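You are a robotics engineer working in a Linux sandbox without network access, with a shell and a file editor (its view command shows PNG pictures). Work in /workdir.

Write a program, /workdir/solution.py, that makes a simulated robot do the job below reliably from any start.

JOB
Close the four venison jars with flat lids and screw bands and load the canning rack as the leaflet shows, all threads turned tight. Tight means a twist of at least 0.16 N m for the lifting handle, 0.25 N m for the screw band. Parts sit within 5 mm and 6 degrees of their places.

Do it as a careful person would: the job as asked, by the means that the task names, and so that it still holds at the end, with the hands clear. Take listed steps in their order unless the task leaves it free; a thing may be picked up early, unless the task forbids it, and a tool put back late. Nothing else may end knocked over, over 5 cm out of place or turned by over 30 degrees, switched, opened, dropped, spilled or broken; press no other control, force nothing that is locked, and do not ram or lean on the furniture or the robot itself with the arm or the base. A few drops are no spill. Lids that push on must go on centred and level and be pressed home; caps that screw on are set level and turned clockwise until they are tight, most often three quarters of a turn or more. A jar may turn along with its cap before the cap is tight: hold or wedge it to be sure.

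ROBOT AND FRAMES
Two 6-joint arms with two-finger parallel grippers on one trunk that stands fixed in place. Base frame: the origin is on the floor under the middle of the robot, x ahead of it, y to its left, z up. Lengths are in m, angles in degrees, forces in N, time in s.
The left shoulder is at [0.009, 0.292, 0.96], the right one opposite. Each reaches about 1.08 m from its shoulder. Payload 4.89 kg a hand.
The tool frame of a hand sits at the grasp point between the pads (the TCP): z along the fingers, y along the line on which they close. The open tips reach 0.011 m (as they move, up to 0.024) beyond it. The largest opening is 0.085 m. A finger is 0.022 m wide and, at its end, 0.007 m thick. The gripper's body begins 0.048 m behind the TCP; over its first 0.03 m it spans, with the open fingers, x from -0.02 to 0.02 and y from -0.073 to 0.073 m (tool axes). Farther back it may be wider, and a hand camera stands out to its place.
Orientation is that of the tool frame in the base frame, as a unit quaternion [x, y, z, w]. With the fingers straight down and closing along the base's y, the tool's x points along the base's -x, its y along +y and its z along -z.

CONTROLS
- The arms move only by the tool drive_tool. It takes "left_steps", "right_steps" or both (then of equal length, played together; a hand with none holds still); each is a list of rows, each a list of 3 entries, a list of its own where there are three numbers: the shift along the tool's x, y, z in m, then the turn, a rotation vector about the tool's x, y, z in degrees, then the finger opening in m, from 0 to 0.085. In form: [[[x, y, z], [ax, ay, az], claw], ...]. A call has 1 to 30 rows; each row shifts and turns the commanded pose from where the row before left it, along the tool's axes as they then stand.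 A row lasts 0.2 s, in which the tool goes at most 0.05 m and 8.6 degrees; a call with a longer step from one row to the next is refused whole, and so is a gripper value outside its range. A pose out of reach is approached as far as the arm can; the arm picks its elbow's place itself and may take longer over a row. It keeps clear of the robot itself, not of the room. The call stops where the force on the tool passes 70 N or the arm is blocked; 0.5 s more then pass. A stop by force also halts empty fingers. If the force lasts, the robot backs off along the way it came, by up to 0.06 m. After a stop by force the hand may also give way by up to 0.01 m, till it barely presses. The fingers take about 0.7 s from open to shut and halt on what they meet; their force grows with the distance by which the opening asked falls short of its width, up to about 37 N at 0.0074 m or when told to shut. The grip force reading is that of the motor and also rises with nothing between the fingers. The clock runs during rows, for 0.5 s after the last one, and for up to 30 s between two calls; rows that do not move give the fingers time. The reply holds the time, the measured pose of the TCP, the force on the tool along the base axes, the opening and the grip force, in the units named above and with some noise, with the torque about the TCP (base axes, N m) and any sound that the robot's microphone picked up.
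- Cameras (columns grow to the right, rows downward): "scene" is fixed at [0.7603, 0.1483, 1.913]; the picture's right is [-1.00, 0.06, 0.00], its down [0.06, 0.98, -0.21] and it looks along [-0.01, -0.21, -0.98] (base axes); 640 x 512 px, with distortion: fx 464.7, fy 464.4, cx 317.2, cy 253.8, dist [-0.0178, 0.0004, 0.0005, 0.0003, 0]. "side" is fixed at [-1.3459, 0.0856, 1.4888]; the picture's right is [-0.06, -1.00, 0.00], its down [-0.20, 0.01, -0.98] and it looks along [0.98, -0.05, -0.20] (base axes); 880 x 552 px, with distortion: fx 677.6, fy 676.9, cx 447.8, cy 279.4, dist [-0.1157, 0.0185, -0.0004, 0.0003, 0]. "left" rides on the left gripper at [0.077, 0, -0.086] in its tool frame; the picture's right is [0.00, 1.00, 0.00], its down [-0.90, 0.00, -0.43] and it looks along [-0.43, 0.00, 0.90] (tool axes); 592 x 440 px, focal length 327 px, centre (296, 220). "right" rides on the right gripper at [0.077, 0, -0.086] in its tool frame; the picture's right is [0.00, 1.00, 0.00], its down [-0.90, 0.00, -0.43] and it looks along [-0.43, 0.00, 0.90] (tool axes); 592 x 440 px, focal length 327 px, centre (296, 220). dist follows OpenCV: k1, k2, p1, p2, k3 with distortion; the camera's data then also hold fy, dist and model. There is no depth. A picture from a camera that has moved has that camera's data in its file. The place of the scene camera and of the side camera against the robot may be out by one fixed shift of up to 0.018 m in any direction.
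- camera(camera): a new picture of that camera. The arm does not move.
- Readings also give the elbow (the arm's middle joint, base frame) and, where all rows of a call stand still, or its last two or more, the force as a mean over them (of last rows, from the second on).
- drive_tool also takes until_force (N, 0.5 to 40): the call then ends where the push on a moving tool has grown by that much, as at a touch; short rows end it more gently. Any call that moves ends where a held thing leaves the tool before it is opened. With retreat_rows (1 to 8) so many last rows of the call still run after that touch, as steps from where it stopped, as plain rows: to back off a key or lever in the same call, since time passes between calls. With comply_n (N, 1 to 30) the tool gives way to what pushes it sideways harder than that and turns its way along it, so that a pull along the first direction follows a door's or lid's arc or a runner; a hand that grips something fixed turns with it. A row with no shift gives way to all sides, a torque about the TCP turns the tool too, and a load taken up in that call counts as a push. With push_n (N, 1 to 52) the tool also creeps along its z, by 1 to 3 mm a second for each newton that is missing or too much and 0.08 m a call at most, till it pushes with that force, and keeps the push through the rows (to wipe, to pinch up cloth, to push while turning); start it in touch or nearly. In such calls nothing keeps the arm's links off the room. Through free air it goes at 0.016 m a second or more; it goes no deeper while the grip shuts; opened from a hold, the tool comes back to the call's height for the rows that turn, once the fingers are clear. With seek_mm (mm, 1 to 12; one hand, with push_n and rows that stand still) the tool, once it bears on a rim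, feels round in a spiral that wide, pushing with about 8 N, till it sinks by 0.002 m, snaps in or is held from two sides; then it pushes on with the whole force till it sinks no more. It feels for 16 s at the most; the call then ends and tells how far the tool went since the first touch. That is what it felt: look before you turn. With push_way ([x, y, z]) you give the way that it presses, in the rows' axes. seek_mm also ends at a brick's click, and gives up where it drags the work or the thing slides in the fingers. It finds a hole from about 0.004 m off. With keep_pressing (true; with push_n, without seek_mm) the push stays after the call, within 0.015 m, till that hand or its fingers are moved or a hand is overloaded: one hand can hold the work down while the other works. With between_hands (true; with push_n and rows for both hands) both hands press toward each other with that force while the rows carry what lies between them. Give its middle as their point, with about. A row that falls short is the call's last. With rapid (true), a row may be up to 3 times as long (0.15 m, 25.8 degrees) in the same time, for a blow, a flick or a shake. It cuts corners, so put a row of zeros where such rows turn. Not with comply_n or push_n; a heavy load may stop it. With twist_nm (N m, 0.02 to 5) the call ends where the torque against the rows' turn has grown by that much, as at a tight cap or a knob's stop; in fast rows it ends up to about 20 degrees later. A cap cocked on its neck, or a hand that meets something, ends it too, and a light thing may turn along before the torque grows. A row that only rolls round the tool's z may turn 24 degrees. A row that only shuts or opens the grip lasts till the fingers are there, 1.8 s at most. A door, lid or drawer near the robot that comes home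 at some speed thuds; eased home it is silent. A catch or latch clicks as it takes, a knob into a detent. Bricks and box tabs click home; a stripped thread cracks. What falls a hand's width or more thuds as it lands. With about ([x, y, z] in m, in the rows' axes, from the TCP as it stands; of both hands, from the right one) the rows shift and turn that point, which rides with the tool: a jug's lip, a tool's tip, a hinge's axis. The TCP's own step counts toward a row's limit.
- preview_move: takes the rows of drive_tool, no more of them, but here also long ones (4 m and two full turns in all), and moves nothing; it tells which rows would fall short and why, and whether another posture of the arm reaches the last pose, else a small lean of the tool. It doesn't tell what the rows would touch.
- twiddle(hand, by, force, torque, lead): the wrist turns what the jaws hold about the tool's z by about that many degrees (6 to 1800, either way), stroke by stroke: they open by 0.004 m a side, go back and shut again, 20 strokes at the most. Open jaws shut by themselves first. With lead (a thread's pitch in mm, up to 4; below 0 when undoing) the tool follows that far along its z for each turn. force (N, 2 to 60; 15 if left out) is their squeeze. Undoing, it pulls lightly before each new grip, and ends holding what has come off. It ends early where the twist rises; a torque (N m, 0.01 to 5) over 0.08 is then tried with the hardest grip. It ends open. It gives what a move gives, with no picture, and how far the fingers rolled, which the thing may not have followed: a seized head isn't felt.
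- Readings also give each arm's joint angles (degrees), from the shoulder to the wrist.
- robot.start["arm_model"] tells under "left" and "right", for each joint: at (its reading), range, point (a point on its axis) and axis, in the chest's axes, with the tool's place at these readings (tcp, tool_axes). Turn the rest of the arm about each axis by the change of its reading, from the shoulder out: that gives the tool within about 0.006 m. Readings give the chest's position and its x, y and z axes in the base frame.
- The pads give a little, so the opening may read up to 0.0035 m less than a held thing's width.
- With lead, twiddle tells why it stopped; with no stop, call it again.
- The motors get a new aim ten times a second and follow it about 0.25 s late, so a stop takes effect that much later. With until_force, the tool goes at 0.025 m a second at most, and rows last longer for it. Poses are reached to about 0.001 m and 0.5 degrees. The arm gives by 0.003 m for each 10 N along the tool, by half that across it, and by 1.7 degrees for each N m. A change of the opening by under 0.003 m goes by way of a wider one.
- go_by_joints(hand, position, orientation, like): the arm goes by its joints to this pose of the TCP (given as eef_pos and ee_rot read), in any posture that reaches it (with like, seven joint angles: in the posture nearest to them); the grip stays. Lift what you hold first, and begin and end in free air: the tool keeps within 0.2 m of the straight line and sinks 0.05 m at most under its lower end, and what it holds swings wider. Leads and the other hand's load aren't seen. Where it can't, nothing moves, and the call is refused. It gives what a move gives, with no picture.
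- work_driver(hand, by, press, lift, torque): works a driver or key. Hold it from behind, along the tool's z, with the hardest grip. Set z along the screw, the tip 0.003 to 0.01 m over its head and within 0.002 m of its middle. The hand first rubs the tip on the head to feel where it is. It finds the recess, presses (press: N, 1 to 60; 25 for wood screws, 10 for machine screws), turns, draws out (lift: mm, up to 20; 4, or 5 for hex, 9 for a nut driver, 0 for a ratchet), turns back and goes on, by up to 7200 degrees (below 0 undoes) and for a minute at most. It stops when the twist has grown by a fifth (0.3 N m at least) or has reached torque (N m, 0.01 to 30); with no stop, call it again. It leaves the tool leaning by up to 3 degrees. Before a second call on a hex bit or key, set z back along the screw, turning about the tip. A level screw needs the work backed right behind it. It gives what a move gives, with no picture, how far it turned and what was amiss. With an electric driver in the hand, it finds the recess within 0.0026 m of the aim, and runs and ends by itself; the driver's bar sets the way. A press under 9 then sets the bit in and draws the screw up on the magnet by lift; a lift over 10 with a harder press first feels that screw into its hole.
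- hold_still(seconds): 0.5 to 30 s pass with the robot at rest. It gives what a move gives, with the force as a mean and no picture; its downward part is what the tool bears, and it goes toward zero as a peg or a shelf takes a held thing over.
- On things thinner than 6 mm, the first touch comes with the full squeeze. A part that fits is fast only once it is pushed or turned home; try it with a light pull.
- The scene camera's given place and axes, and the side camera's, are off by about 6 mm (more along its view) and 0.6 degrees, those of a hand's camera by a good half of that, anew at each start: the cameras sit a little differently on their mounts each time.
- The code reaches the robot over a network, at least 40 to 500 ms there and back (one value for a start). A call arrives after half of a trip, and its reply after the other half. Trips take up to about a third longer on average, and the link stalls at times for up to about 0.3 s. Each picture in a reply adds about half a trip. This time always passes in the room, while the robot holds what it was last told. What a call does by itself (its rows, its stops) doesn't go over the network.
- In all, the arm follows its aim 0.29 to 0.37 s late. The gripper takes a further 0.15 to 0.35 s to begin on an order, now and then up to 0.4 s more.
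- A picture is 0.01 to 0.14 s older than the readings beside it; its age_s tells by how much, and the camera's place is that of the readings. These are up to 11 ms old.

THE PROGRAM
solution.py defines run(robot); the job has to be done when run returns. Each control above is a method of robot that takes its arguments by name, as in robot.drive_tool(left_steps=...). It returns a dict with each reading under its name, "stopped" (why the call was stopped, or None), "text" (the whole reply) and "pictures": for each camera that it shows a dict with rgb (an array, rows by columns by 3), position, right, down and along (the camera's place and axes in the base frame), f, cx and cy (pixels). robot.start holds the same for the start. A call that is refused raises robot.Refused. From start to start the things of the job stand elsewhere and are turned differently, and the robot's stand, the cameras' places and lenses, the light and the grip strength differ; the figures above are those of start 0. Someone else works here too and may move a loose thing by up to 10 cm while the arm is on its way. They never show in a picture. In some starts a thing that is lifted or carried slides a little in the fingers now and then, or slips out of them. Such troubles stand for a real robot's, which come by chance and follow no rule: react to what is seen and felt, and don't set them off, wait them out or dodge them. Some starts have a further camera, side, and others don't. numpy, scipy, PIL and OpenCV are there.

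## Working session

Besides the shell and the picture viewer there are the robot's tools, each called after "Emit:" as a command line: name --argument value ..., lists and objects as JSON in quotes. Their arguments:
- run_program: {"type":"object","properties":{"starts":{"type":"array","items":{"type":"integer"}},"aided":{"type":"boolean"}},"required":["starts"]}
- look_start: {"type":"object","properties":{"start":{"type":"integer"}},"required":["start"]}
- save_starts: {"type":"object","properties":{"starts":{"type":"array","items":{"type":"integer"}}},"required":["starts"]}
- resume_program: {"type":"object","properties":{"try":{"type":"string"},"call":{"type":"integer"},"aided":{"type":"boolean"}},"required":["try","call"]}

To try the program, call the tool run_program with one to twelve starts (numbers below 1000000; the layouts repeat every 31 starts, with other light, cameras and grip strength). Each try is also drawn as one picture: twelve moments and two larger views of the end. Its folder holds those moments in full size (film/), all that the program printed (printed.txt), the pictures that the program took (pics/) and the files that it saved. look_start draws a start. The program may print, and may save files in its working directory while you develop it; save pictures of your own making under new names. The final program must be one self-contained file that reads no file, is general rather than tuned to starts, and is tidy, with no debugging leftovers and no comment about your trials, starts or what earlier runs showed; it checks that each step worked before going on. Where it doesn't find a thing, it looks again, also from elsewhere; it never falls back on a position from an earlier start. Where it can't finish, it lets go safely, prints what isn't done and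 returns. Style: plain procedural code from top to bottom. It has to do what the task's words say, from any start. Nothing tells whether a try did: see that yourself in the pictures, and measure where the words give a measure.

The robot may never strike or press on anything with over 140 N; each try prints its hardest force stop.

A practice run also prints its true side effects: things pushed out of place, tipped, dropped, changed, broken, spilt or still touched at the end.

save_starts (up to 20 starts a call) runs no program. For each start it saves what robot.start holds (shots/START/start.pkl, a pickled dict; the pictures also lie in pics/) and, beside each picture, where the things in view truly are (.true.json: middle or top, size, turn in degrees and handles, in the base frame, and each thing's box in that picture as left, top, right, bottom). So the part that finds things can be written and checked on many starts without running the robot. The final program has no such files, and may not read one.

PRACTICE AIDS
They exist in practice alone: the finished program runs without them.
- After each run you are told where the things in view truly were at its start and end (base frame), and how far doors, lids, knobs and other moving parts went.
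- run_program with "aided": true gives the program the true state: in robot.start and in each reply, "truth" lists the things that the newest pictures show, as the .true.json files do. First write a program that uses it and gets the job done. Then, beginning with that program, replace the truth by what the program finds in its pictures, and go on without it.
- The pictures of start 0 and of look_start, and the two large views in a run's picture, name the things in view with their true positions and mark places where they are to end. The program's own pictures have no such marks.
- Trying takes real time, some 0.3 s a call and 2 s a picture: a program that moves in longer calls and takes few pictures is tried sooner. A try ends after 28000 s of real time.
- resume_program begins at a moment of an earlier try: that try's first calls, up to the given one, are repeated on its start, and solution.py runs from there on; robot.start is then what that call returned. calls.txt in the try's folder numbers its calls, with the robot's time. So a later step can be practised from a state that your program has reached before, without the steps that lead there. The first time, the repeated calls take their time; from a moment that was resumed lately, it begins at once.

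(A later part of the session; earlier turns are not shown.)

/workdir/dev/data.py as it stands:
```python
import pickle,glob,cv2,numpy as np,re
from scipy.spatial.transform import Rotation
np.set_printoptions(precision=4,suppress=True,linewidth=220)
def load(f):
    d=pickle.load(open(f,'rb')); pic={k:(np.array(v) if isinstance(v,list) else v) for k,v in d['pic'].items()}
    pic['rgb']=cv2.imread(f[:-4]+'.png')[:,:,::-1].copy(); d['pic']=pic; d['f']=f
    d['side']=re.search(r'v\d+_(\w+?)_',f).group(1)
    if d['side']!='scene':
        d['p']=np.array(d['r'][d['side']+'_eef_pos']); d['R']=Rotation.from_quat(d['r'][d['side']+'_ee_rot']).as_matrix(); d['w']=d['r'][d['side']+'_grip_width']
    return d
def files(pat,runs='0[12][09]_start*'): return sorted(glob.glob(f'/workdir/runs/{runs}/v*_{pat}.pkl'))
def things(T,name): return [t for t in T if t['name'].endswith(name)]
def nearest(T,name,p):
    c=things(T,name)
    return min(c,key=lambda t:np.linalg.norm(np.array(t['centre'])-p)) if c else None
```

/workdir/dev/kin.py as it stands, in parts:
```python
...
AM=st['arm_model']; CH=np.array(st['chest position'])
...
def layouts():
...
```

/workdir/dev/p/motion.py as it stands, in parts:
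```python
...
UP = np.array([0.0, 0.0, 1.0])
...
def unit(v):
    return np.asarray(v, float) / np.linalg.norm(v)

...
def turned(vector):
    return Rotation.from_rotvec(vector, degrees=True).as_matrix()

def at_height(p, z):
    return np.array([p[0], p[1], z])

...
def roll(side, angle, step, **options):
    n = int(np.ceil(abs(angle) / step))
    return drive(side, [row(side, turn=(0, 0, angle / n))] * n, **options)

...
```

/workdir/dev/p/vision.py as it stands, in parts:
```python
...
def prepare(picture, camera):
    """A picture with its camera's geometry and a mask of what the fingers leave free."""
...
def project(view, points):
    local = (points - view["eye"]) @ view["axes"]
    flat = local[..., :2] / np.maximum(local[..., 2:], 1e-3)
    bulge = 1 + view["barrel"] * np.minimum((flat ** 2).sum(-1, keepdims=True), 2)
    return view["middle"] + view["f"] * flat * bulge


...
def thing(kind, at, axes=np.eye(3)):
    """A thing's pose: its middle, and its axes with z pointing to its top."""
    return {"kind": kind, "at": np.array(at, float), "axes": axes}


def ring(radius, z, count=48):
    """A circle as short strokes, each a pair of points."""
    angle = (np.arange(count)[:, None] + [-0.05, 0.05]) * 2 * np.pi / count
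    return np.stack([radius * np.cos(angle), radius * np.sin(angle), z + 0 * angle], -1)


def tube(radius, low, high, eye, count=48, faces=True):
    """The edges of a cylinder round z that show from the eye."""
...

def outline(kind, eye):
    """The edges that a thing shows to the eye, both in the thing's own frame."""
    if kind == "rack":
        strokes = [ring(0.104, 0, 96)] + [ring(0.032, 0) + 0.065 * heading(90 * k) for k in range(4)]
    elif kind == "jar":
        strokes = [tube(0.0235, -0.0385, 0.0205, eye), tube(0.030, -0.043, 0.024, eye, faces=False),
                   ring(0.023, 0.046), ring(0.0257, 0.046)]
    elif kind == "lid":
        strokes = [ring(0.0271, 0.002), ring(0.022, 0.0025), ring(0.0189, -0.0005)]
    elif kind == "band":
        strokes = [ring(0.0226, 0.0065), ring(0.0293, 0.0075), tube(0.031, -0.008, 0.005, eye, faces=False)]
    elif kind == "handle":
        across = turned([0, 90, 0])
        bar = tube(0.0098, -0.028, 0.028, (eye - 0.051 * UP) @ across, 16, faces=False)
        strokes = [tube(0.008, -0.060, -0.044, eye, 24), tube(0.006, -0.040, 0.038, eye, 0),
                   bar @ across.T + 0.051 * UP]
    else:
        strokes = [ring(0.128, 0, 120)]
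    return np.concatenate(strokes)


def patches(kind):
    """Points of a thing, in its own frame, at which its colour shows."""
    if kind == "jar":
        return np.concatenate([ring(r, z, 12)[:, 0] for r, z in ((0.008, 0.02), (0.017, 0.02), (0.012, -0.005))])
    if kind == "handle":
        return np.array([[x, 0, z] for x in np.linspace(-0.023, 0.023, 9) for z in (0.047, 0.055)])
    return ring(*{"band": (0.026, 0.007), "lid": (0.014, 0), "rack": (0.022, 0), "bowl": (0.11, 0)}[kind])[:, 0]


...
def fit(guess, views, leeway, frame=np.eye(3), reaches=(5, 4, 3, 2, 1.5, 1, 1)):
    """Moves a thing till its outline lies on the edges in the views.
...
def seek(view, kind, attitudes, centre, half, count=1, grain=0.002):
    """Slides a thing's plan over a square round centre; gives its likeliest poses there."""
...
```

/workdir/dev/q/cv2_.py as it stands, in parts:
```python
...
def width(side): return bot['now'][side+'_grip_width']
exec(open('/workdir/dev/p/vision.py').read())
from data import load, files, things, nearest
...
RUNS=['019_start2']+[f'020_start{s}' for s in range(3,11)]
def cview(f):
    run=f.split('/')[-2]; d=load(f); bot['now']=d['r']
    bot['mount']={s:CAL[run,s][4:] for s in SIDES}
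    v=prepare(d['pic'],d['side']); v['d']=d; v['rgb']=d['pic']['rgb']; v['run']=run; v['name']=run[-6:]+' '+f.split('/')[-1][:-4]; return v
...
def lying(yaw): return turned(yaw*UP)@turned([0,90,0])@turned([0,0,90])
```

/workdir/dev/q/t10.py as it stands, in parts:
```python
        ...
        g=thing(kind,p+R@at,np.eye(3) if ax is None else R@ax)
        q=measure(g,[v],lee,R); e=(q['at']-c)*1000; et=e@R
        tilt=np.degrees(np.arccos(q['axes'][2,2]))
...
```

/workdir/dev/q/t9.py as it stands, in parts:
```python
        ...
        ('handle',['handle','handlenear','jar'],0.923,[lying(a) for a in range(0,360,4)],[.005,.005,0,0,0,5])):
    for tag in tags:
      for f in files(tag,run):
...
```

View /workdir/dev/a.png

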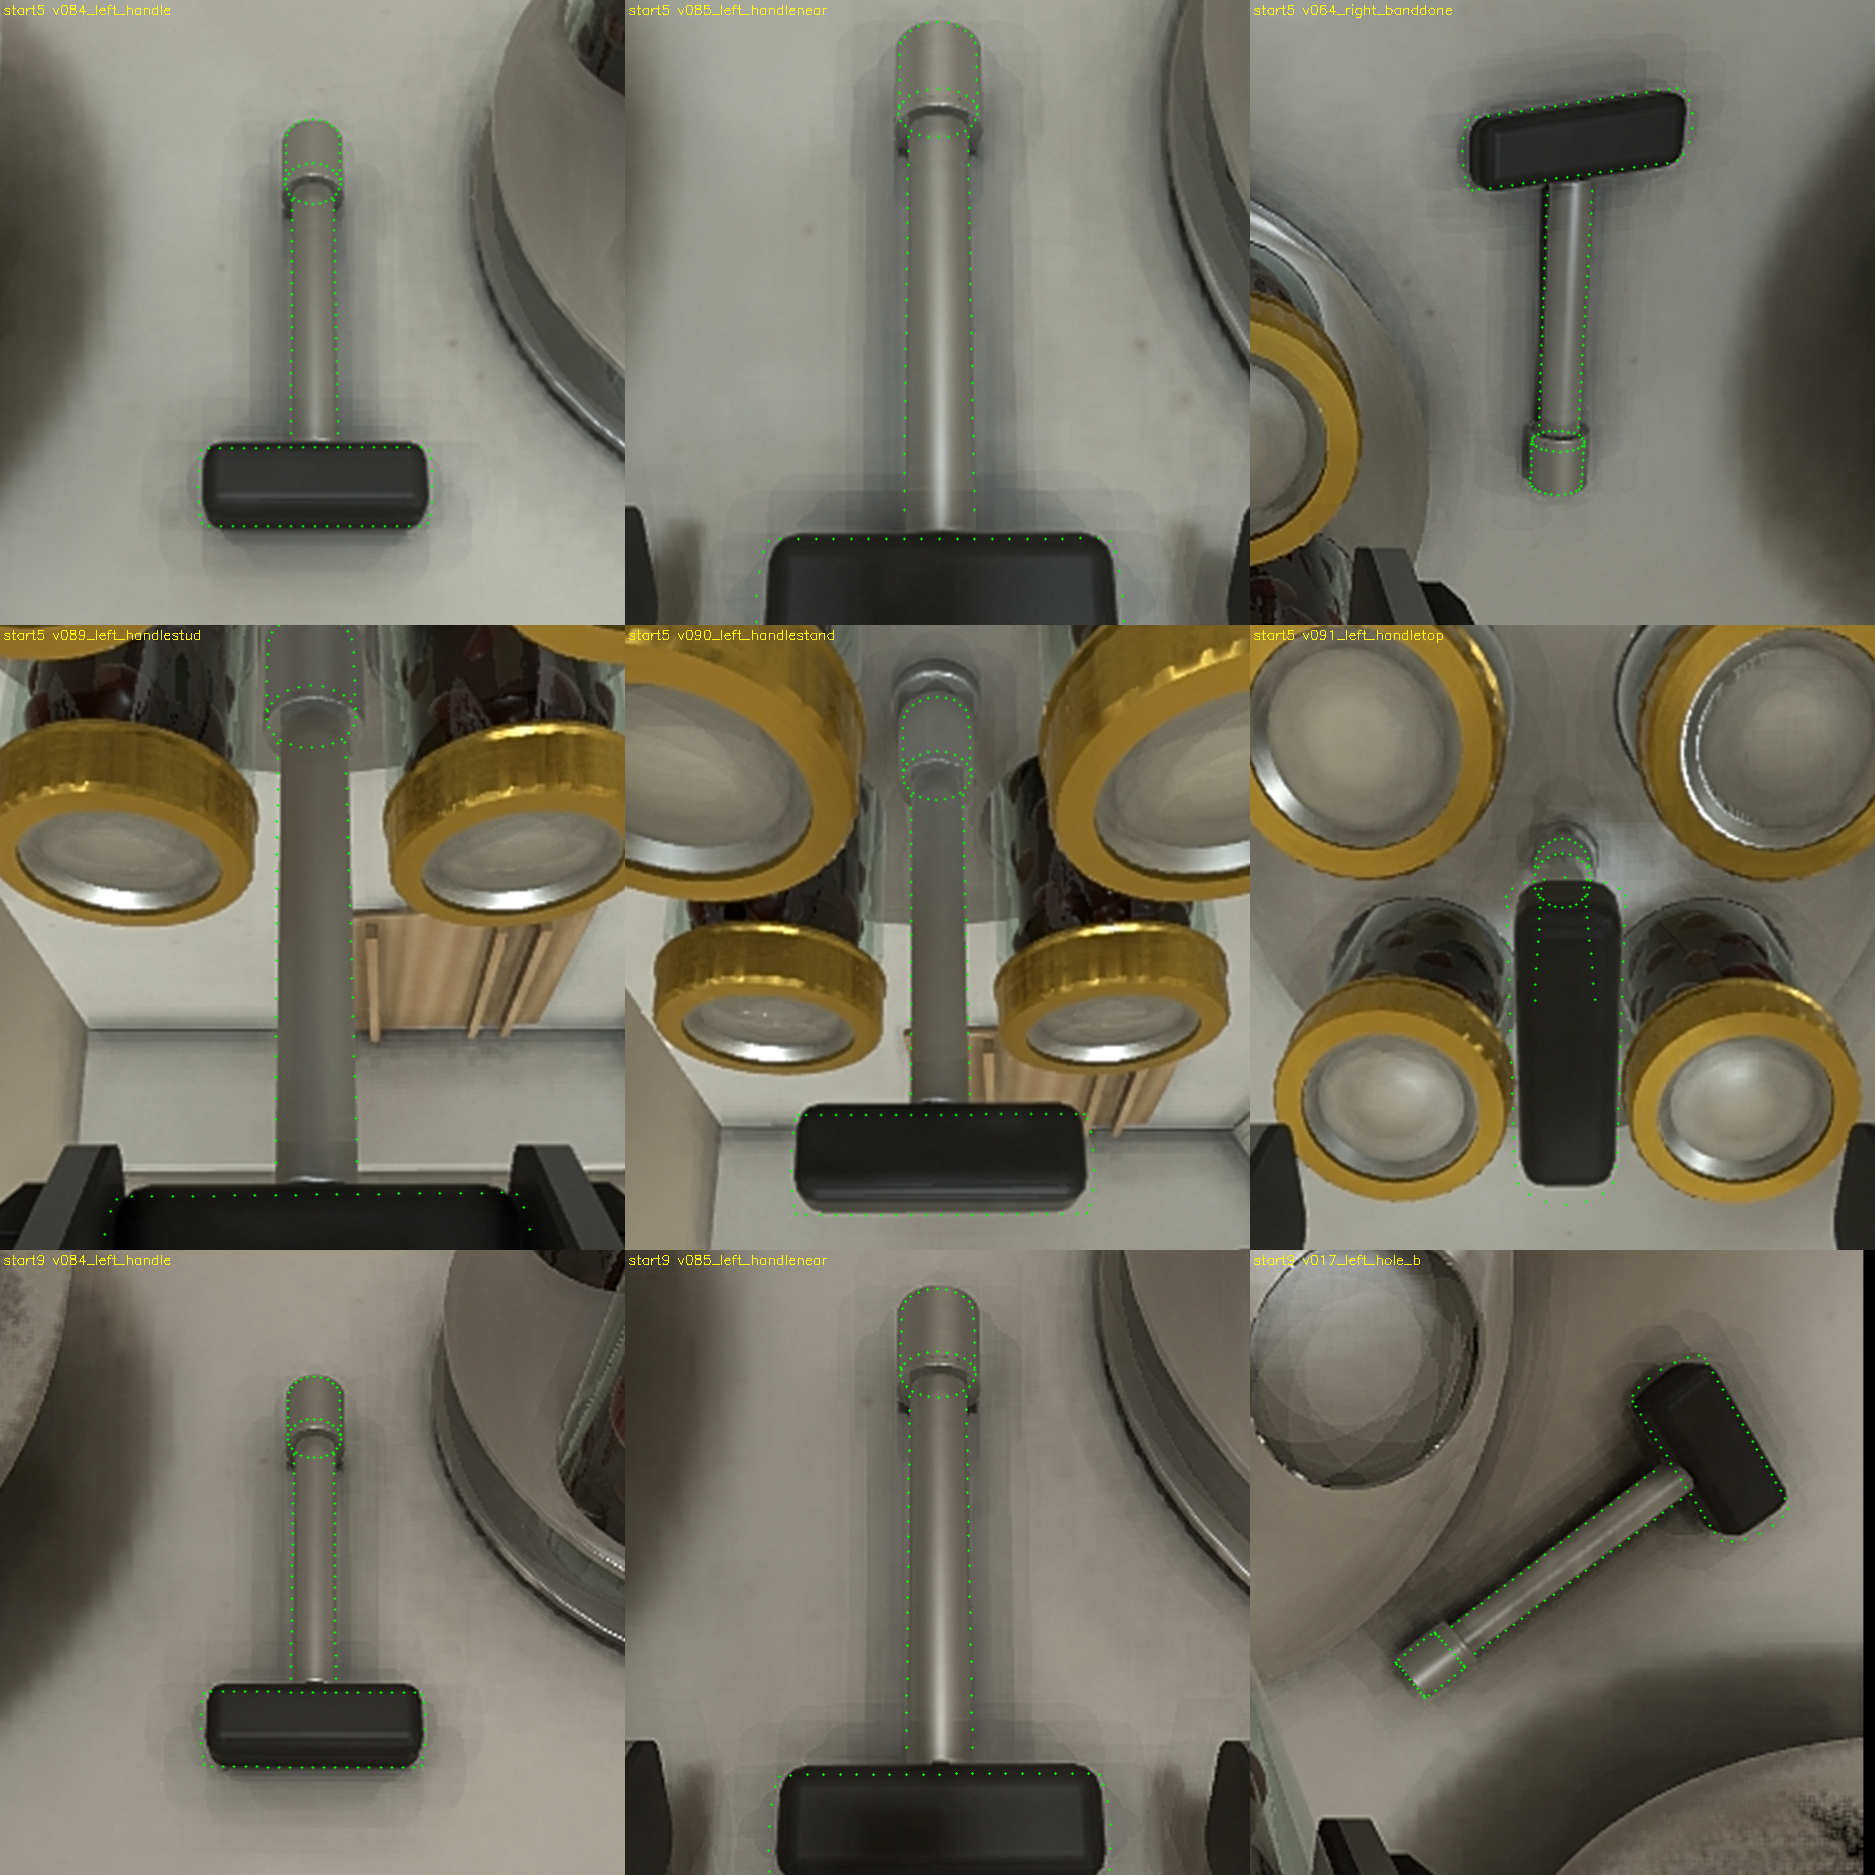

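```bash
cd /workdir/dev/p; python - <<'EOF'
s=open('vision.py').read()
s=s.replace('''def outline(kind, eye):''','''def block(half, rounding, eye):
    """The contour of a box with rounded edges, as seen from the eye."""
    core, strokes = np.array(half) - rounding, []
    for along, first, second in (np.roll(np.eye(3), k, 0) for k in range(3)):
        for a, b in ((first, second), (first, -second), (-first, second), (-first, -second)):
            corner = core * (a + b)
            if ((eye - corner) @ a) * ((eye - corner) @ b) < 0:
                out = unit(np.cross(along, eye - corner))
                steps = np.arange(-core @ along + 0.001, core @ along, 0.002)[:, None, None] + [[-1e-4], [1e-4]]
                strokes.append(corner + rounding * out * np.sign(out @ (a + b)) + steps * along)
    return np.concatenate(strokes)


def outline(kind, eye):''')
a=s.index('        across = turned([0, 90, 0])'); b=s.index('    else:\n        strokes = [ring(0.128')
s=s[:a]+'''        strokes = [tube(HP[0], HP[1], HP[2], eye, 24), tube(HP[3], -0.038, 0.038, eye, 0),
                   block(HP[4:7], HP[7], eye - HP[8] * UP) + HP[8] * UP]
'''+s[b:]
open('vision.py','w').write(s)
EOF
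cd ../q; cat > t12.py <<'EOF'
import cv2_
from cv2_ import *
V=[]
for run in RUNS:
  for f in files('handle',run)+files('handlenear',run)+files('handlestand',run)+files('handlestud',run)+files('handletop',run)+files('hole_b',run)[:1]+files('cal[01]',run):
    v=cview(f); T=things(v['d']['truth'],'handle')
    if not T: continue
    t=T[0]
    if t['tilt'] not in (0,90) or (run[-1] in '46' and 'near' in f): continue
    g=thing('handle',t['centre'],lying(t['yaw']+90) if t['tilt']>45 else turned(t['yaw']*UP)); u=project(v,g['at'])
    if 80<u[0]<510 and 80<u[1]<320: V.append((v,g))
print(len(V))
HP=np.array([.0083,-.06,-.042,.006,.028,.009,.009,.004,.051]); cv2_.HP=HP
def score(): return np.mean([fit(g,[v],[0,0,0,0,0,0],reaches=(1.5,))['edges'] for v,g in V])
best=score(); print(best)
for step in (.0006,.0006,.0003,.0003,.00015):
    for i in range(9):
        for s in (step,-step):
            while True:
                HP[i]+=s; q=score()
                if q>best: best=q
                else: HP[i]-=s; break
    print(round(best,3),HP*1000)
EOF
time python t12.py
```

```text
72
0.5424470274970993
0.61 [  8.9 -60.  -39.6   6.   27.4   9.    9.    4.   50.4]
0.624 [  8.9 -60.  -39.6   6.   27.4   9.    9.6   4.6  50.4]
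0.63 [  8.9 -60.  -39.9   6.   27.4   8.7   9.6   4.3  50.1]
0.631 [  8.9 -60.  -39.9   6.   27.4   8.7   9.6   4.   50.1]
0.631 [  8.9  -60.   -39.9    6.    27.55   8.55   9.6    4.    50.1 ]
real	0m30.790s
user	0m30.222s
sys	0m0.613s
```

```bash
cd /workdir/dev/p; python - <<'EOF'
s=open('vision.py').read()
a=s.index('        strokes = [tube(HP[0]'); b=s.index('    else:\n        strokes = [ring(0.128')
s=s[:a]+'''        strokes = [tube(0.0089, -0.060, -0.040, eye, 24), tube(0.006, -0.036, 0.038, eye, 0),
                   block((0.0276, 0.0087, 0.0096), 0.004, eye - 0.05 * UP) + 0.05 * UP]
'''+s[b:]
s=s.replace("for z in (0.047, 0.055)","for z in (0.046, 0.054)")
open('vision.py','w').write(s)
EOF
cd ../q; sed -e "s/^  for kind,tags,z,att,lee in (.*/  for kind,tags,z,att,lee in [k for k in ((/; " t9.py >/dev/null; python - <<'EOF'
s=open('t9.py').read().replace("    for tag in tags:","    for tag in tags if kind=='handle' else []:"); open('t9h.py','w').write(s)
s=open('t10.py').read().replace("    for tag in tags:","    for tag in tags if kind=='handle' else []:").replace("e=(q['at']-c)*1000; et=e@R","e=(q['at']-c)*1000; et=e@R; print(v['name'],e,(q['axes'][:,2]*60)[:2],t['tilt']) if 'stud' in f else 0"); open('t10h.py','w').write(s)
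EOF
python t9h.py; python t10h.py
cat > t13.py <<'EOF'
from cv2_ import *
import json
rows=[]
for i in range(40):
    st=pickle.load(open(f'/workdir/shots/{i}/start.pkl','rb')); T=json.load(open(f'/workdir/shots/{i}/pics/000_scene.true.json'))['things']
    v=prepare(st['pictures']['scene'],'scene'); c=at_height(things(T,'rack')[0]['centre'],0.944); t0=time.time()
    f=seek(v,'rack',[turned(a*UP) for a in range(0,90,5)],np.array([0.65,0,0.944]),0.45,4,0.003)
    g=[fit(p,[v],[.01,.01,.01,0,0,4],reaches=(2,1.5,1,1)) for p in f]
    off=g[0]['at']-c
    o=f"{i} rack {(off*1000).round()} "+' '.join(f"{p['score']:.2f}/{p['edges']:.2f}" for p in g[:3])
    b=seek(v,'bowl',[np.eye(3)],at_height(c,1.039),0.45,3,0.003); B=things(T,'bowl')
    o+=' bowl '+' '.join(f"{p['score']:.2f}" for p in b)+f" {((b[0]['at']-c-off)[:2]*1000).round()}"+(f" true {((B[0]['centre']-c)[:2]*1000).round()}" if B else '')
    for kind,z,att in (('jar',.96,[np.eye(3)]),('lid',.932,[np.eye(3)]),('band',.922,[np.eye(3)]),('handle',.923,[lying(a) for a in range(0,360,6)])):
        f=seek(v,kind,att,at_height(c,z),0.5,8)
        hit=[p['score'] for p in f if np.linalg.norm((nearest(T,kind,p['at'])['centre']-p['at']+off)[:2])<0.02]
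        bad=[p['score'] for p in f if p['score'] not in hit]
        o+=f" | {kind} {len(hit)} {min(hit+[1]):.2f} {max(bad+[0]):.2f}"
    print(o,round(time.time()-t0,1))
EOF
python t13.py
```

```text
handle start4 v085_left_handlenear [-3.83 -9.25  0.  ] 0.15 0.27 0.58
handle start6 v085_left_handlenear [-20.7   18.66   0.  ] 0.32 0.22 1.0
handle tart10 v086_left_handlenear [-3.13 -2.74  0.  ] 0.48 0.45 0.98
('handle', 'handle') 9 med [-0.06  0.37  0.    0.55  0.73  1.    0.54] sd [0.37 0.29 0.  ] min [0.55 0.65 1.  ]
('handle', 'handlenear') 9 med [-0.2   0.16  0.    0.43  0.7   0.89  0.55] sd [6.4  6.95 0.  ] min [0.15 0.22 0.58]
start2 v089_left_handlestud [-0.21 -0.61  0.27] [ 0.39 -0.72] 0
start3 v089_left_handlestud [-0.05  0.01  0.14] [ 0.51 -0.76] 0
start5 v089_left_handlestud [-1.14  1.5   0.45] [-0.72  0.26] 0
handle start5 v089_left_handlestud [ 1.    0.29 -1.63] 0.7 0 0.7 1.0
handle start7 v089_left_handleover [  0.78   0.32 -12.52] 1.0 2 0.32 0.5
start7 v090_left_handlestud [ 0.11 -0.01 -0.44] [-1.3   0.38] 1
start8 v089_left_handlestud [ 0.06 -0.18 -0.22] [0.3  0.36] 0
start9 v089_left_handlestud [-0.49 -0.28  0.19] [-0.04 -0.04] 0
tart10 v090_left_handlestud [-0.    0.52  0.05] [ 0.48 -0.31] 0
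('handle', 'handleheld') 7 med [ 0.49 -0.31  0.18 -0.02  0.3   0.72  0.89  0.42] sd [0.3  0.26 0.85 0.53] min [0.72 0.78]
('handle', 'handleup') 7 med [ 0.59 -0.39  0.28  0.06  0.45  0.73  1.    0.39] sd [0.52 0.24 0.38 0.5 ] min [0.66 1.  ]
('handle', 'handleover') 7 med [ 0.44 -0.37  0.12 -0.39  0.43  0.71  1.    0.39] sd [0.58 0.45 4.29 0.52] min [0.32 0.5 ]
('handle', 'handlestud') 7 med [ 0.52  0.04 -0.03 -0.12  0.55  0.7   1.    0.39] sd [0.4  0.35 0.61 0.27] min [0.63 1.  ]
0 rack [ 140. -167.   -5.] 0.63/0.30 0.62/0.61 0.45/0.20 bowl 0.87 0.40 0.38 [ 70. 401.] | jar 0 1.00 0.84 | lid 0 1.00 0.92 | band 0 1.00 0.88 | handle 0 1.00 0.49 2.8
1 rack [ 6.  1. 12.] 0.68/0.65 0.60/0.28 0.41/0.28 bowl 0.86 0.54 0.43 [204. 236.] | jar 4 0.58 0.31 | lid 4 0.68 0.93 | band 4 0.80 0.14 | handle 1 0.49 0.39 2.6
2 rack [1. 9. 5.] 0.58/0.34 0.38/0.27 0.38/0.25 bowl 0.87 0.55 0.42 [206. 252.] true [207. 243.] | jar 3 0.20 0.68 | lid 4 0.71 0.91 | band 4 0.70 0.47 | handle 1 0.47 0.42 2.8
3 rack [-2. -5. 14.] 0.65/0.61 0.42/0.24 0.40/0.22 bowl 0.89 0.57 0.40 [215. 239.] | jar 4 0.67 0.25 | lid 4 0.68 0.92 | band 4 0.92 0.00 | handle 1 0.49 0.42 3.1
4 rack [-0. -4.  1.] 0.63/0.64 0.57/0.25 0.40/0.29 bowl 0.85 0.54 0.39 [222. 259.] | jar 4 0.62 0.25 | lid 4 0.69 0.93 | band 4 0.93 0.00 | handle 1 0.52 0.36 3.0
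5 rack [-3.  1.  5.] 0.53/0.30 0.48/0.30 0.43/0.29 bowl 0.87 0.54 0.39 [225. 248.] | jar 4 0.64 0.27 | lid 4 0.70 0.92 | band 4 0.93 0.00 | handle 1 0.52 0.49 2.9
6 rack [17. 17.  6.] 0.71/0.66 0.42/0.28 0.41/0.22 bowl 0.84 0.52 0.45 [217. 238.] | jar 4 0.54 0.54 | lid 3 0.67 0.92 | band 4 0.89 0.00 | handle 1 0.45 0.37 2.9
7 rack [ 6. 15. 13.] 0.65/0.65 0.45/0.18 0.43/0.22 bowl 0.85 0.44 0.37 [225. 255.] true [220. 250.] | jar 4 0.36 0.31 | lid 3 0.69 0.92 | band 4 0.30 0.17 | handle 1 0.46 0.36 2.8
8 rack [-3. -2. 19.] 0.63/0.62 0.46/0.27 0.40/0.21 bowl 0.85 0.51 0.40 [216. 245.] | jar 4 0.55 0.30 | lid 4 0.64 0.92 | band 4 0.74 0.00 | handle 1 0.45 0.63 2.9
9 rack [ 2. -8.  4.] 0.56/0.34 0.42/0.26 0.41/0.35 bowl 0.85 0.55 0.41 [199. 239.] true [205. 234.] | jar 4 0.60 0.26 | lid 4 0.70 0.93 | band 4 0.89 0.27 | handle 1 0.44 0.36 2.7
10 rack [ 8. -6.  9.] 0.72/0.63 0.42/0.34 0.39/0.17 bowl 0.89 0.42 0.40 [229. 270.] true [230. 261.] | jar 4 0.21 0.28 | lid 3 0.65 0.92 | band 4 0.74 0.62 | handle 1 0.51 0.38 3.1
11 rack [ 4. -6.  8.] 0.67/0.69 0.50/0.33 0.41/0.29 bowl 0.89 0.58 0.39 [218. 240.] true [219. 245.] | jar 4 0.28 0.36 | lid 3 0.69 0.93 | band 4 0.93 0.00 | handle 1 0.50 0.43 2.7
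12 rack [ 3.  2. 11.] 0.66/0.64 0.39/0.29 0.37/0.26 bowl 0.87 0.50 0.37 [204. 232.] | jar 4 0.54 0.27 | lid 4 0.70 0.92 | band 4 0.48 0.40 | handle 1 0.41 0.42 3.0
13 rack [ 8.  2. 16.] 0.67/0.65 0.45/0.31 0.44/0.25 bowl 0.71 0.53 0.47 [217. 238.] true [217. 237.] | jar 4 0.31 0.26 | lid 2 0.72 0.93 | band 4 0.92 0.00 | handle 1 0.51 0.35 3.1
14 rack [2. 0. 7.] 0.65/0.66 0.50/0.28 0.50/0.28 bowl 0.87 0.53 0.43 [214. 243.] true [218. 247.] | jar 3 0.63 0.24 | lid 4 0.69 0.93 | band 4 0.94 0.00 | handle 1 0.52 0.37 3.8
15 rack [22. 11. 12.] 0.62/0.59 0.48/0.30 0.46/0.18 bowl 0.71 0.65 0.47 [209. 211.] | jar 2 0.64 0.24 | lid 4 0.69 0.93 | band 4 0.91 0.00 | handle 1 0.52 0.38 3.7
16 rack [ 5. -3.  6.] 0.63/0.63 0.40/0.19 0.39/0.27 bowl 0.87 0.61 0.39 [223. 234.] | jar 4 0.63 0.25 | lid 3 0.66 0.94 | band 4 0.94 0.00 | handle 1 0.49 0.35 2.7
17 rack [-19.  10.   9.] 0.64/0.65 0.47/0.30 0.40/0.24 bowl 0.83 0.58 0.39 [208. 233.] | jar 4 0.56 0.27 | lid 4 0.65 0.92 | band 4 0.78 0.00 | handle 1 0.48 0.39 2.7
18 rack [ 7. -9. 14.] 0.61/0.64 0.55/0.31 0.55/0.30 bowl 0.88 0.55 0.41 [206. 234.] | jar 4 0.62 0.27 | lid 4 0.64 0.93 | band 4 0.92 0.00 | handle 1 0.49 0.48 2.9
19 rack [-2.  2.  6.] 0.69/0.67 0.43/0.26 0.39/0.23 bowl 0.86 0.50 0.46 [227. 259.] | jar 4 0.60 0.27 | lid 4 0.66 0.92 | band 4 0.63 0.00 | handle 1 0.45 0.47 2.7
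20 rack [ 121. -177.    4.] 0.63/0.27 0.62/0.60 0.41/0.24 bowl 0.85 0.53 0.34 [101. 441.] | jar 0 1.00 0.70 | lid 0 1.00 0.92 | band 0 1.00 0.95 | handle 0 1.00 0.49 3.0
21 rack [-9. -6. -2.] 0.64/0.66 0.54/0.26 0.40/0.23 bowl 0.84 0.46 0.39 [204. 219.] true [205. 234.] | jar 3 0.22 0.28 | lid 3 0.70 0.92 | band 4 0.71 0.12 | handle 1 0.44 0.48 3.0
22 rack [-7.  1.  9.] 0.69/0.69 0.43/0.29 0.38/0.18 bowl 0.85 0.52 0.41 [217. 245.] true [221. 247.] | jar 4 0.27 0.45 | lid 3 0.70 0.93 | band 4 0.94 0.00 | handle 1 0.53 0.37 2.8
23 rack [ 5. 16. 13.] 0.56/0.56 0.53/0.29 0.38/0.19 bowl 0.57 0.53 0.47 [232. 212.] true [231. 253.] | jar 3 0.56 0.28 | lid 4 0.69 0.93 | band 3 0.88 0.00 | handle 1 0.49 0.50 3.0
24 rack [-17.   1.   5.] 0.56/0.35 0.45/0.29 0.42/0.29 bowl 0.84 0.65 0.50 [206. 245.] | jar 4 0.64 0.34 | lid 4 0.71 0.93 | band 4 0.25 0.52 | handle 1 0.47 0.37 3.0
25 rack [ 5. -1.  8.] 0.66/0.63 0.45/0.26 0.38/0.25 bowl 0.87 0.54 0.36 [205. 229.] true [205. 234.] | jar 4 0.56 0.36 | lid 4 0.67 0.91 | band 4 0.17 0.52 | handle 1 0.43 0.37 2.9
26 rack [ 2. -3.  5.] 0.71/0.71 0.63/0.33 0.54/0.31 bowl 0.86 0.60 0.40 [202. 243.] | jar 4 0.27 0.24 | lid 2 0.71 0.93 | band 4 0.93 0.33 | handle 1 0.52 0.43 2.8
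27 rack [5. 6. 9.] 0.63/0.65 0.45/0.29 0.37/0.19 bowl 0.85 0.58 0.39 [202. 231.] true [205. 234.] | jar 4 0.62 0.42 | lid 3 0.65 0.92 | band 4 0.93 0.00 | handle 1 0.53 0.46 2.7
28 rack [9. 1. 8.] 0.77/0.73 0.44/0.36 0.42/0.35 bowl 0.53 0.47 0.43 [210. 239.] true [218. 239.] | jar 4 0.56 0.40 | lid 0 1.00 0.87 | band 4 0.64 0.39 | handle 1 0.52 0.42 2.7
29 rack [-3. 10. 23.] 0.65/0.66 0.43/0.20 0.39/0.25 bowl 0.85 0.54 0.39 [207. 242.] true [206. 235.] | jar 4 0.55 0.25 | lid 4 0.69 0.93 | band 4 0.81 0.00 | handle 1 0.47 0.49 3.2
30 rack [ 6.  7. 12.] 0.56/0.54 0.37/0.24 0.37/0.21 bowl 0.85 0.52 0.37 [204. 236.] true [206. 234.] | jar 4 0.53 0.29 | lid 4 0.69 0.92 | band 3 0.58 0.00 | handle 1 0.46 0.49 3.1
31 rack [2. 9. 9.] 0.68/0.69 0.63/0.31 0.40/0.20 bowl 0.87 0.63 0.40 [202. 234.] true [206. 234.] | jar 4 0.17 0.24 | lid 2 0.71 0.93 | band 4 0.94 0.00 | handle 1 0.54 0.45 2.9
32 rack [ 5. -1. 10.] 0.66/0.63 0.59/0.27 0.40/0.29 bowl 0.85 0.60 0.45 [205. 235.] | jar 4 0.61 0.28 | lid 4 0.68 0.93 | band 4 0.88 0.00 | handle 1 0.48 0.37 2.6
33 rack [-6. -2.  8.] 0.63/0.56 0.40/0.27 0.38/0.18 bowl 0.84 0.40 0.40 [198. 239.] | jar 4 0.76 0.23 | lid 4 0.69 0.91 | band 4 0.90 0.64 | handle 1 0.51 0.41 2.7
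34 rack [ 9.  6. 28.] 0.67/0.65 0.42/0.28 0.41/0.21 bowl 0.86 0.63 0.44 [225. 252.] | jar 4 0.67 0.24 | lid 1 0.65 0.92 | band 4 0.87 0.49 | handle 1 0.51 0.54 2.9
35 rack [ 151. -153.   -6.] 0.55/0.28 0.55/0.29 0.39/0.24 bowl 0.82 0.48 0.40 [ 83. 423.] | jar 0 1.00 0.70 | lid 0 1.00 0.93 | band 0 1.00 0.95 | handle 0 1.00 0.61 3.5
36 rack [-4.  6.  7.] 0.66/0.64 0.46/0.31 0.43/0.24 bowl 0.86 0.53 0.40 [229. 240.] true [228. 242.] | jar 3 0.63 0.26 | lid 4 0.67 0.93 | band 4 0.89 0.00 | handle 1 0.47 0.49 3.2
37 rack [ 11. -15.  -1.] 0.67/0.62 0.44/0.33 0.42/0.31 bowl 0.84 0.43 0.39 [211. 237.] | jar 4 0.77 0.25 | lid 1 0.68 0.91 | band 4 0.48 0.47 | handle 1 0.49 0.36 3.2
38 rack [2. 4. 5.] 0.66/0.62 0.45/0.22 0.38/0.24 bowl 0.88 0.46 0.35 [220. 245.] | jar 4 0.61 0.43 | lid 4 0.64 0.91 | band 4 0.15 0.48 | handle 1 0.43 0.42 3.5
39 rack [-6. -2. 15.] 0.65/0.64 0.46/0.26 0.38/0.21 bowl 0.84 0.45 0.33 [219. 242.] | jar 4 0.58 0.41 | lid 4 0.67 0.91 | band 4 0.11 0.38 | handle 1 0.42 0.48 3.2
```

```bash
cd /workdir; cat runs/0[12]*/printed.txt | grep -o 'STOP .* p=' | sed 's/[0-9.]\+/N/g' | sort | uniq -c | sort -rn | head; grep -h "band touch\|rolled\|tight" runs/020_start5/printed.txt | cut -c1-140 | head -12;  grep -h "handle t" runs/020_start5/printed.txt | cut -c1-140; cat dev/p/x1.py; cat runs/022_start8/printed.txt | cut -c1-150 | tail -32; head -c 600 runs/020_start5/calls.txt; tail -2 runs/020_start5/calls.txt
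```

```text
    122 STOP stopped in row N (right hand): the force on the tool changed by as much as was asked; the commanded pose now lies on the row's line, as far along as the tool got p=
     72 STOP stopped in row N (right hand): the held thing left the tool; the commanded pose is now the measured one p=
     51 STOP stopped in row N (left hand): the force on the tool changed by as much as was asked; the commanded pose now lies on the row's line, as far along as the tool got p=
      7 STOP stopped in row N (left hand): the torque grew by the amount asked; the commanded pose is now the measured one p=
      5 STOP stopped in row N (left hand): the held thing left the tool; the commanded pose is now the measured one p=
[395.9 283] right band touch p=[0.5632 0.0499 1.0435] F=[-0.6, -0.4, 1.2] M=[-0.01, -0.04, 0.01] w=0.0437 q=[31.9, 26.1, 0.0, 72.1, 98.4, 90
[402.8 290] right rolled p=[0.5622 0.0499 1.0389] F=[-0.7, -0.6, 18.3] M=[0.01, 0.18, 0.07] w=0.0456 q=[31.9, 26.0, 0.0, 73.2, 99.6, 90.3, 1
[414.4 298] right band touch p=[0.5618 0.0519 1.0396] F=[-0.6, -0.7, 1.2] M=[0.0, -0.01, 0.01] w=0.0441 q=[32.0, 26.5, 0.0, 72.0, 98.1, 89.9
[419.3 304] right rolled p=[0.563 0.05  1.037] F=[0.6, -3.4, 17.5] M=[-0.23, 0.03, 0.12] w=0.0458 q=[31.9, 26.4, 0.0, 72.6, 98.9, 90.3, 39.7
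[424.2 310] right tight p=[0.5633 0.0503 1.0362] F=[1.2, -3.9, 52.3] M=[-0.37, 0.17, 0.37] w=0.0476 q=[32.0, 26.3, 0.0, 73.2, 99.9, 90.6, 51
[426.3 313] right tight p=[0.5629 0.0499 1.0362] F=[-1.6, -6.3, 51.9] M=[-0.49, 0.35, 0.38] w=0.0481 q=[32.0, 26.3, 0.0, 73.0, 99.6, 90.5, 6
[428.4 315] right tight p=[0.563  0.0502 1.0362] F=[-2.3, -5.3, 51.3] M=[-0.31, 0.28, 0.37] w=0.0481 q=[31.9, 26.3, 0.0, 73.1, 99.7, 90.2, 7
[430.4 319] right tight p=[0.5628 0.0502 1.0362] F=[-1.5, -4.9, 52.2] M=[-0.34, 0.3, 0.35] w=0.0481 q=[31.8, 26.4, 0.0, 72.8, 99.3, 90.0, 86
[480.4 352] right band touch p=[ 0.4987 -0.016   1.0432] F=[0.0, 0.8, 1.1] M=[0.01, 0.01, -0.03] w=0.0445 q=[29.6, 13.4, 0.0, 89.6, 103.2, 9
[487.2 360] right rolled p=[ 0.5006 -0.0148  1.0385] F=[-0.1, 1.1, 18.4] M=[-0.04, -0.08, 0.06] w=0.0455 q=[29.7, 13.8, 0.0, 89.9, 104.1, 90
[501.1 367] right band touch p=[ 0.4986 -0.0146  1.0398] F=[0.2, -0.8, -0.2] M=[0.04, -0.03, -0.01] w=0.0433 q=[29.8, 13.8, 0.0, 89.5, 103.1
[506.0 373] right rolled p=[ 0.4987 -0.0147  1.0372] F=[1.2, -0.2, 15.5] M=[0.02, 0.02, 0.1] w=0.0448 q=[30.0, 13.8, 0.0, 90.0, 104.0, 90.5,
[755.8 596] left handle turn p=[ 0.5639 -0.0158  1.0771] F=[-2.8, -1.0, 7.4] M=[-0.09, 0.27, 0.07] w=0.0182 q=[29.1, 22.4, 0.0, 72.6, 95.0, 
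[773.3 614] left handle turn p=[ 0.5645 -0.0151  1.0766] F=[3.2, -2.4, 8.2] M=[0.07, 0.11, 0.04] w=0.0178 q=[29.2, 22.4, 0.0, 72.7, 95.2, 90
[787.1 632] left handle turn p=[ 0.5646 -0.0151  1.0767] F=[2.8, -3.0, 8.3] M=[0.07, 0.12, 0.03] w=0.018 q=[29.1, 22.4, 0.0, 72.6, 95.1, 89.
[802.5 650] left handle turn p=[ 0.5645 -0.0154  1.0762] F=[-2.6, -2.6, 7.0] M=[0.07, 0.11, 0.05] w=0.0182 q=[29.1, 22.3, 0.0, 72.8, 95.3, 8
[816.5 666] left handle turn p=[ 0.5643 -0.0158  1.0749] F=[-3.1, -1.3, 8.0] M=[0.08, 0.1, 0.02] w=0.0183 q=[29.2, 22.6, 0.0, 72.6, 95.1, 90
[834.2 684] left handle turn p=[ 0.5647 -0.0152  1.0742] F=[0.3, 0.0, 0.3] M=[-0.02, -0.01, -0.17] w=0.018 q=[29.1, 22.5, 0.0, 72.9, 95.3, 8
[835.7 686] left handle tight p=[ 0.5646 -0.0152  1.0741] F=[-0.4, 0.7, 18.7] M=[0.09, 0.19, 0.22] w=0.018 q=[29.1, 22.4, 0.0, 73.1, 95.7, 8
[837.2 688] left handle tight p=[ 0.5648 -0.0153  1.0743] F=[-1.9, 1.2, 16.8] M=[-0.09, -0.01, 0.24] w=0.018 q=[29.1, 22.4, 0.0, 73.0, 95.6,
[838.6 690] left handle tight p=[ 0.5648 -0.0153  1.0743] F=[-1.4, 0.2, 16.7] M=[-0.1, 0.08, 0.27] w=0.018 q=[29.1, 22.4, 0.0, 73.1, 95.7, 8
[840.1 692] left handle tight p=[ 0.5647 -0.0152  1.0743] F=[-0.4, 1.0, 18.4] M=[0.09, 0.19, 0.3] w=0.018 q=[29.1, 22.4, 0.0, 73.2, 95.8, 89
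[841.6 694] left handle tight p=[ 0.5648 -0.0153  1.0742] F=[-1.5, 1.5, 17.4] M=[-0.12, 0.07, 0.33] w=0.018 q=[29.1, 22.4, 0.0, 73.0, 95.6, 
def run(robot):
    begin(robot); h = "right"; bot["claw"][h] = 0.044
    j = np.array([0.5712, 0.1203, 0.966]); top = at_height(j, 1.04)
    move(h, top + 0.02 * UP); move(h, top + 0.02 * UP); grip(h, OPEN)
    pl = np.array([0.30, 0.30, 1.12]); 
    for yaw in (-2.0, 88.0):
        settle(h, top + 0.008 * UP, attitude(yaw)); rel(j)
        touch(h, -0.09 * UP, 4, 0.004); lg("touch"); look("scene", "palm"); 
        for f in (25, 40, 52):
            drive(h, [row(h)] * 10, push_n=f, keep_pressing=True); lg(f"press {f}")
            for i in range(2):
                roll(h, 4, 1, push_n=f, keep_pressing=True); lg("  tight")
            rel(j)
        move(h, top + 0.02 * UP); move(h, top + 0.02 * UP)
[394.1 5] right settled 1 [-0.1  0.1  0.2] p=[0.5711 0.1204 1.0482] F=[0.5, 0.4, 0.0] M=[0.0, -0.01, 0.0] w=0.0854 q=[36.3, 34.4, 0.0, 58.7, 93.1, 90.
   rel 40.0 [0.571, 0.121, 1.008] [0.571, 0.121, 0.966] 0
[399.5 9] right STOP stopped in row 23 (right hand): the force on the tool changed by as much as was asked; the commanded pose now lies on the row's l
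touch [0.5731 0.1209 0.9685] [1.0, 0.7, -0.8] [0.05, 0.01, -0.01] 0.0854 0.1
press 25 [0.574  0.1212 0.9661] [-1.3, -1.1, 25.1] [0.13, -0.05, 0.04] 0.0887 2.4
  tight [0.5742 0.1216 0.9661] [-0.7, 1.1, 23.9] [0.25, 0.01, 0.11] 0.0887 2.6
  tight [0.5739 0.1216 0.966 ] [1.2, 1.4, 24.8] [0.17, 0.03, 0.08] 0.0887 2.4
   rel 40.0 [0.571, 0.122, 1.008] [0.571, 0.122, 0.966] 0
press 40 [0.5743 0.1215 0.9658] [-0.5, -0.9, 40.7] [-0.02, 0.08, 0.03] 0.0887 1.9
  tight [0.5745 0.1214 0.9657] [-0.7, -3.8, 40.0] [0.09, 0.05, 0.32] 0.0887 2.0
  tight [0.5745 0.1212 0.9657] [-0.8, -3.0, 39.8] [-0.16, 0.12, 0.23] 0.0887 2.7
   rel 38.0 [0.572, 0.122, 1.008] [0.572, 0.122, 0.966] 0
press 52 [0.5747 0.1212 0.9657] [-3.0, -4.0, 51.9] [-0.24, 0.22, 0.07] 0.089 2.2
  tight [0.5751 0.1211 0.9655] [0.8, -5.1, 50.8] [-0.22, 0.32, 0.33] 0.089 2.1
  tight [0.5752 0.1211 0.9655] [2.8, -1.1, 50.2] [-0.29, 0.4, 0.47] 0.089 2.4
   rel 36.0 [0.573, 0.122, 1.008] [0.573, 0.122, 0.966] 0
[428.0 51] right settled 3 [ 0.   0.6 -0.7] p=[0.5712 0.1209 1.0473] F=[0.2, 0.1, -0.1] M=[0.0, -0.02, 0.0] w=0.0853 q=[36.3, 34.6, 0.0, 58.5, 92.9, 9
   rel 36.0 [0.573, 0.121, 1.008] [0.573, 0.121, 0.966] 0
[433.6 54] right STOP stopped in row 23 (right hand): the force on the tool changed by as much as was asked; the commanded pose now lies on the row's 
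touch [0.5718 0.1202 0.9675] [-0.6, 0.3, 1.9] [0.02, -0.02, 0.0] 0.0856 0.0
press 25 [0.5716 0.121  0.9655] [0.8, -1.5, 24.7] [0.01, -0.06, 0.03] 0.0887 1.5
  tight [0.5718 0.1218 0.9654] [0.0, -0.4, 27.2] [-0.08, -0.1, 0.12] 0.0887 2.7
  tight [0.5718 0.1215 0.9654] [0.8, -2.3, 25.2] [-0.05, -0.08, 0.2] 0.0887 2.2
   rel 36.0 [0.572, 0.122, 1.008] [0.572, 0.122, 0.966] 0
press 40 [0.5719 0.1217 0.9653] [-0.9, -1.6, 40.4] [-0.01, 0.04, 0.07] 0.0887 2.1
  tight [0.572  0.1216 0.9652] [-0.3, -0.7, 39.4] [-0.09, 0.08, 0.27] 0.0887 2.7
  tight [0.5721 0.1215 0.9652] [-0.5, -1.5, 41.6] [0.08, 0.03, 0.33] 0.0887 2.6
   rel 35.0 [0.572, 0.122, 1.008] [0.572, 0.122, 0.966] 0
press 52 [0.5723 0.1217 0.9652] [-1.7, -2.9, 52.8] [0.07, 0.1, 0.06] 0.0887 2.2
  tight [0.5728 0.1217 0.9651] [-2.1, -2.5, 52.0] [-0.13, -0.03, 0.34] 0.0887 2.3
  tight [0.5724 0.1221 0.9654] [-3.0, -1.8, 53.5] [-0.15, -0.26, 0.8] 0.0887 2.1
   rel 35.0 [0.572, 0.122, 1.008] [0.572, 0.122, 0.966] 0
1 2.4 s drive_tool
2 4.6 s drive_tool
3 4.8 s camera
4 7.9 s drive_tool
5 8.1 s camera
6 11.3 s drive_tool
7 11.5 s camera
8 14.5 s drive_tool
9 14.8 s camera
10 20.1 s drive_tool
11 20.4 s camera
12 23.0 s drive_tool
13 23.2 s camera
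14 26.4 s drive_tool
15 26.7 s camera
16 28.1 s drive_tool
17 34.2 s drive_tool
18 37.5 s drive_tool
19 37.7 s camera
20 41.0 s drive_tool
21 41.2 s camera
22 44.2 s drive_tool
23 44.5 s camera
24 49.9 s drive_tool
25 50.2 s camera
26 52.8 s drive_tool
27 53.0 s camera
28 56.3 s drive_tool
29 56.5 s camera
30 61.9 s drive_tool
31 63.1 s drive_tool
32 63.4 s camer491 851.0 s drive_tool
492 851.2 s camera
```

```bash
cd /workdir/dev; python - <<'EOF'
from kin import *
L=layouts()
for i,d in enumerate(L):
    c=d['rack'][0]; s=f"{i} rack {c[:2]} yaw {c[3]:.0f} H {((d['handle'][0]-c)[:2]*1000).round()} {d['handle'][0][3]:.0f}"
    for k in('jar','lid','band'):
        a=np.array(d[k])[:,:2]-c[:2]; r=np.linalg.norm(a,axis=1); h=np.degrees(np.arctan2(a[:,1],a[:,0]))%360 if k=='jar' else np.degrees(np.arctan2(a[:,1],a[:,0]))
        s+=f" {k} r {r.min():.2f}-{r.max():.2f} az {h.min():.0f}..{h.max():.0f}"
    print(s)
print(AM['left']['range'],AM['left']['point'][0],AM['right']['point'][0])
EOF
```

```text
0 rack [ 0.657 -0.008] yaw -45 H [ 59. 144.] 43 jar r 0.18-0.34 az 92..159 lid r 0.27-0.37 az -41..-23 band r 0.17-0.39 az -69..-36
1 rack [ 0.586 -0.008] yaw -45 H [ 59. 144.] 43 jar r 0.21-0.33 az 104..165 lid r 0.29-0.37 az -43..-26 band r 0.17-0.38 az -73..-46
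2 rack [ 0.585 -0.016] yaw -42 H [ 60. 152.] 43 jar r 0.18-0.31 az 95..156 lid r 0.29-0.39 az -39..-21 band r 0.19-0.39 az -65..-22
3 rack [0.686 0.023] yaw -45 H [ 65. 148.] 43 jar r 0.17-0.29 az 106..160 lid r 0.29-0.39 az -41..-24 band r 0.17-0.40 az -81..-30
4 rack [0.667 0.   ] yaw -43 H [157.  74.] 31 jar r 0.19-0.31 az 88..144 lid r 0.29-0.38 az -34..-16 band r 0.17-0.38 az -63..-33
5 rack [ 0.564 -0.016] yaw -44 H [ 88. 130.] 42 jar r 0.18-0.35 az 87..146 lid r 0.30-0.39 az -39..-22 band r 0.20-0.40 az -67..-21
6 rack [0.679 0.023] yaw -43 H [ 72. 148.] 43 jar r 0.20-0.37 az 96..151 lid r 0.27-0.38 az -42..-22 band r 0.16-0.39 az -72..-35
7 rack [0.643 0.047] yaw -41 H [ 73. 159.] 43 jar r 0.18-0.32 az 93..155 lid r 0.28-0.40 az -37..-17 band r 0.17-0.37 az -71..-24
8 rack [0.577 0.055] yaw -41 H [ 68. 151.] 43 jar r 0.17-0.30 az 102..149 lid r 0.28-0.39 az -42..-22 band r 0.18-0.39 az -73..-26
9 rack [0.622 0.098] yaw -45 H [ 59. 144.] 43 jar r 0.16-0.30 az 119..156 lid r 0.29-0.39 az -44..-26 band r 0.19-0.37 az -75..-32
10 rack [0.633 0.107] yaw -44 H [ 82. 143.] 44 jar r 0.21-0.35 az 83..139 lid r 0.29-0.39 az -40..-21 band r 0.19-0.39 az -71..-22
11 rack [0.644 0.052] yaw -38 H [ 72. 154.] 43 jar r 0.17-0.32 az 91..162 lid r 0.28-0.39 az -39..-20 band r 0.19-0.38 az -63..-26
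12 rack [ 0.657 -0.008] yaw -45 H [ 59. 144.] 43 jar r 0.17-0.32 az 87..161 lid r 0.28-0.40 az -35..-15 band r 0.17-0.37 az -71..-36
13 rack [0.646 0.06 ] yaw -41 H [ 70. 146.] 43 jar r 0.17-0.30 az 87..162 lid r 0.29-0.38 az -43..-26 band r 0.22-0.40 az -73..-11
14 rack [0.609 0.156] yaw -46 H [ 72. 156.] 43 jar r 0.18-0.33 az 99..151 lid r 0.27-0.36 az -40..-22 band r 0.16-0.38 az -75..-37
15 rack [0.612 0.017] yaw -48 H [ 69. 154.] 43 jar r 0.18-0.34 az 114..155 lid r 0.26-0.37 az -35..-16 band r 0.16-0.37 az -67..-38
16 rack [0.64  0.056] yaw -42 H [ 76. 150.] 43 jar r 0.17-0.33 az 91..163 lid r 0.27-0.38 az -41..-21 band r 0.17-0.38 az -72..-29
17 rack [ 0.616 -0.046] yaw -48 H [ 65. 147.] 43 jar r 0.17-0.34 az 84..164 lid r 0.29-0.38 az -42..-25 band r 0.17-0.39 az -76..-36
18 rack [ 0.622 -0.043] yaw -45 H [ 59. 144.] 43 jar r 0.20-0.32 az 107..171 lid r 0.26-0.36 az -42..-23 band r 0.16-0.39 az -71..-43
19 rack [0.636 0.033] yaw -44 H [ 85. 134.] 43 jar r 0.18-0.30 az 95..145 lid r 0.28-0.38 az -35..-17 band r 0.17-0.38 az -63..-24
20 rack [0.567 0.115] yaw -49 H [ 92. 140.] 46 jar r 0.18-0.42 az 94..154 lid r 0.29-0.40 az -34..-15 band r 0.18-0.36 az -71..-42
21 rack [0.622 0.098] yaw -45 H [ 59. 144.] 43 jar r 0.18-0.35 az 104..162 lid r 0.29-0.38 az -46..-28 band r 0.17-0.40 az -79..-28
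22 rack [0.571 0.121] yaw -46 H [ 66. 151.] 44 jar r 0.17-0.31 az 87..156 lid r 0.30-0.41 az -34..-16 band r 0.18-0.37 az -71..-14
23 rack [0.526 0.009] yaw -46 H [ 78. 158.] 54 jar r 0.16-0.36 az 91..152 lid r 0.29-0.39 az -39..-22 band r 0.17-0.39 az -64..-29
24 rack [0.655 0.06 ] yaw -44 H [ 61. 147.] 43 jar r 0.17-0.33 az 89..161 lid r 0.26-0.37 az -44..-23 band r 0.16-0.38 az -71..-35
25 rack [0.622 0.098] yaw -45 H [ 59. 144.] 43 jar r 0.18-0.34 az 94..160 lid r 0.27-0.38 az -45..-26 band r 0.17-0.37 az -81..-45
26 rack [0.655 0.05 ] yaw -45 H [ 61. 157.] 43 jar r 0.16-0.33 az 114..164 lid r 0.26-0.35 az -44..-25 band r 0.16-0.38 az -72..-42
27 rack [0.622 0.099] yaw -45 H [ 59. 143.] 43 jar r 0.17-0.29 az 88..152 lid r 0.27-0.38 az -40..-20 band r 0.15-0.39 az -72..-33
28 rack [0.574 0.129] yaw -49 H [ 71. 148.] 43 jar r 0.17-0.34 az 111..163 lid r 0.29-0.38 az -39..-22 band r 0.18-0.38 az -71..-33
29 rack [ 0.657 -0.008] yaw -45 H [ 59. 144.] 43 jar r 0.18-0.26 az 98..161 lid r 0.27-0.37 az -37..-19 band r 0.17-0.38 az -74..-24
30 rack [0.657 0.063] yaw -45 H [ 56. 148.] 46 jar r 0.17-0.30 az 98..159 lid r 0.28-0.38 az -41..-24 band r 0.18-0.37 az -79..-34
[[-170.0, 170.0], [-95.0, 112.0], [0.0, 0.0], [2.0, 164.0], [-66.0, 273.0], [-170.0, 170.0], [-175.0, 175.0]] [0.06, 0.42, 0.0] [0.06, -0.42, 0.0]
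```

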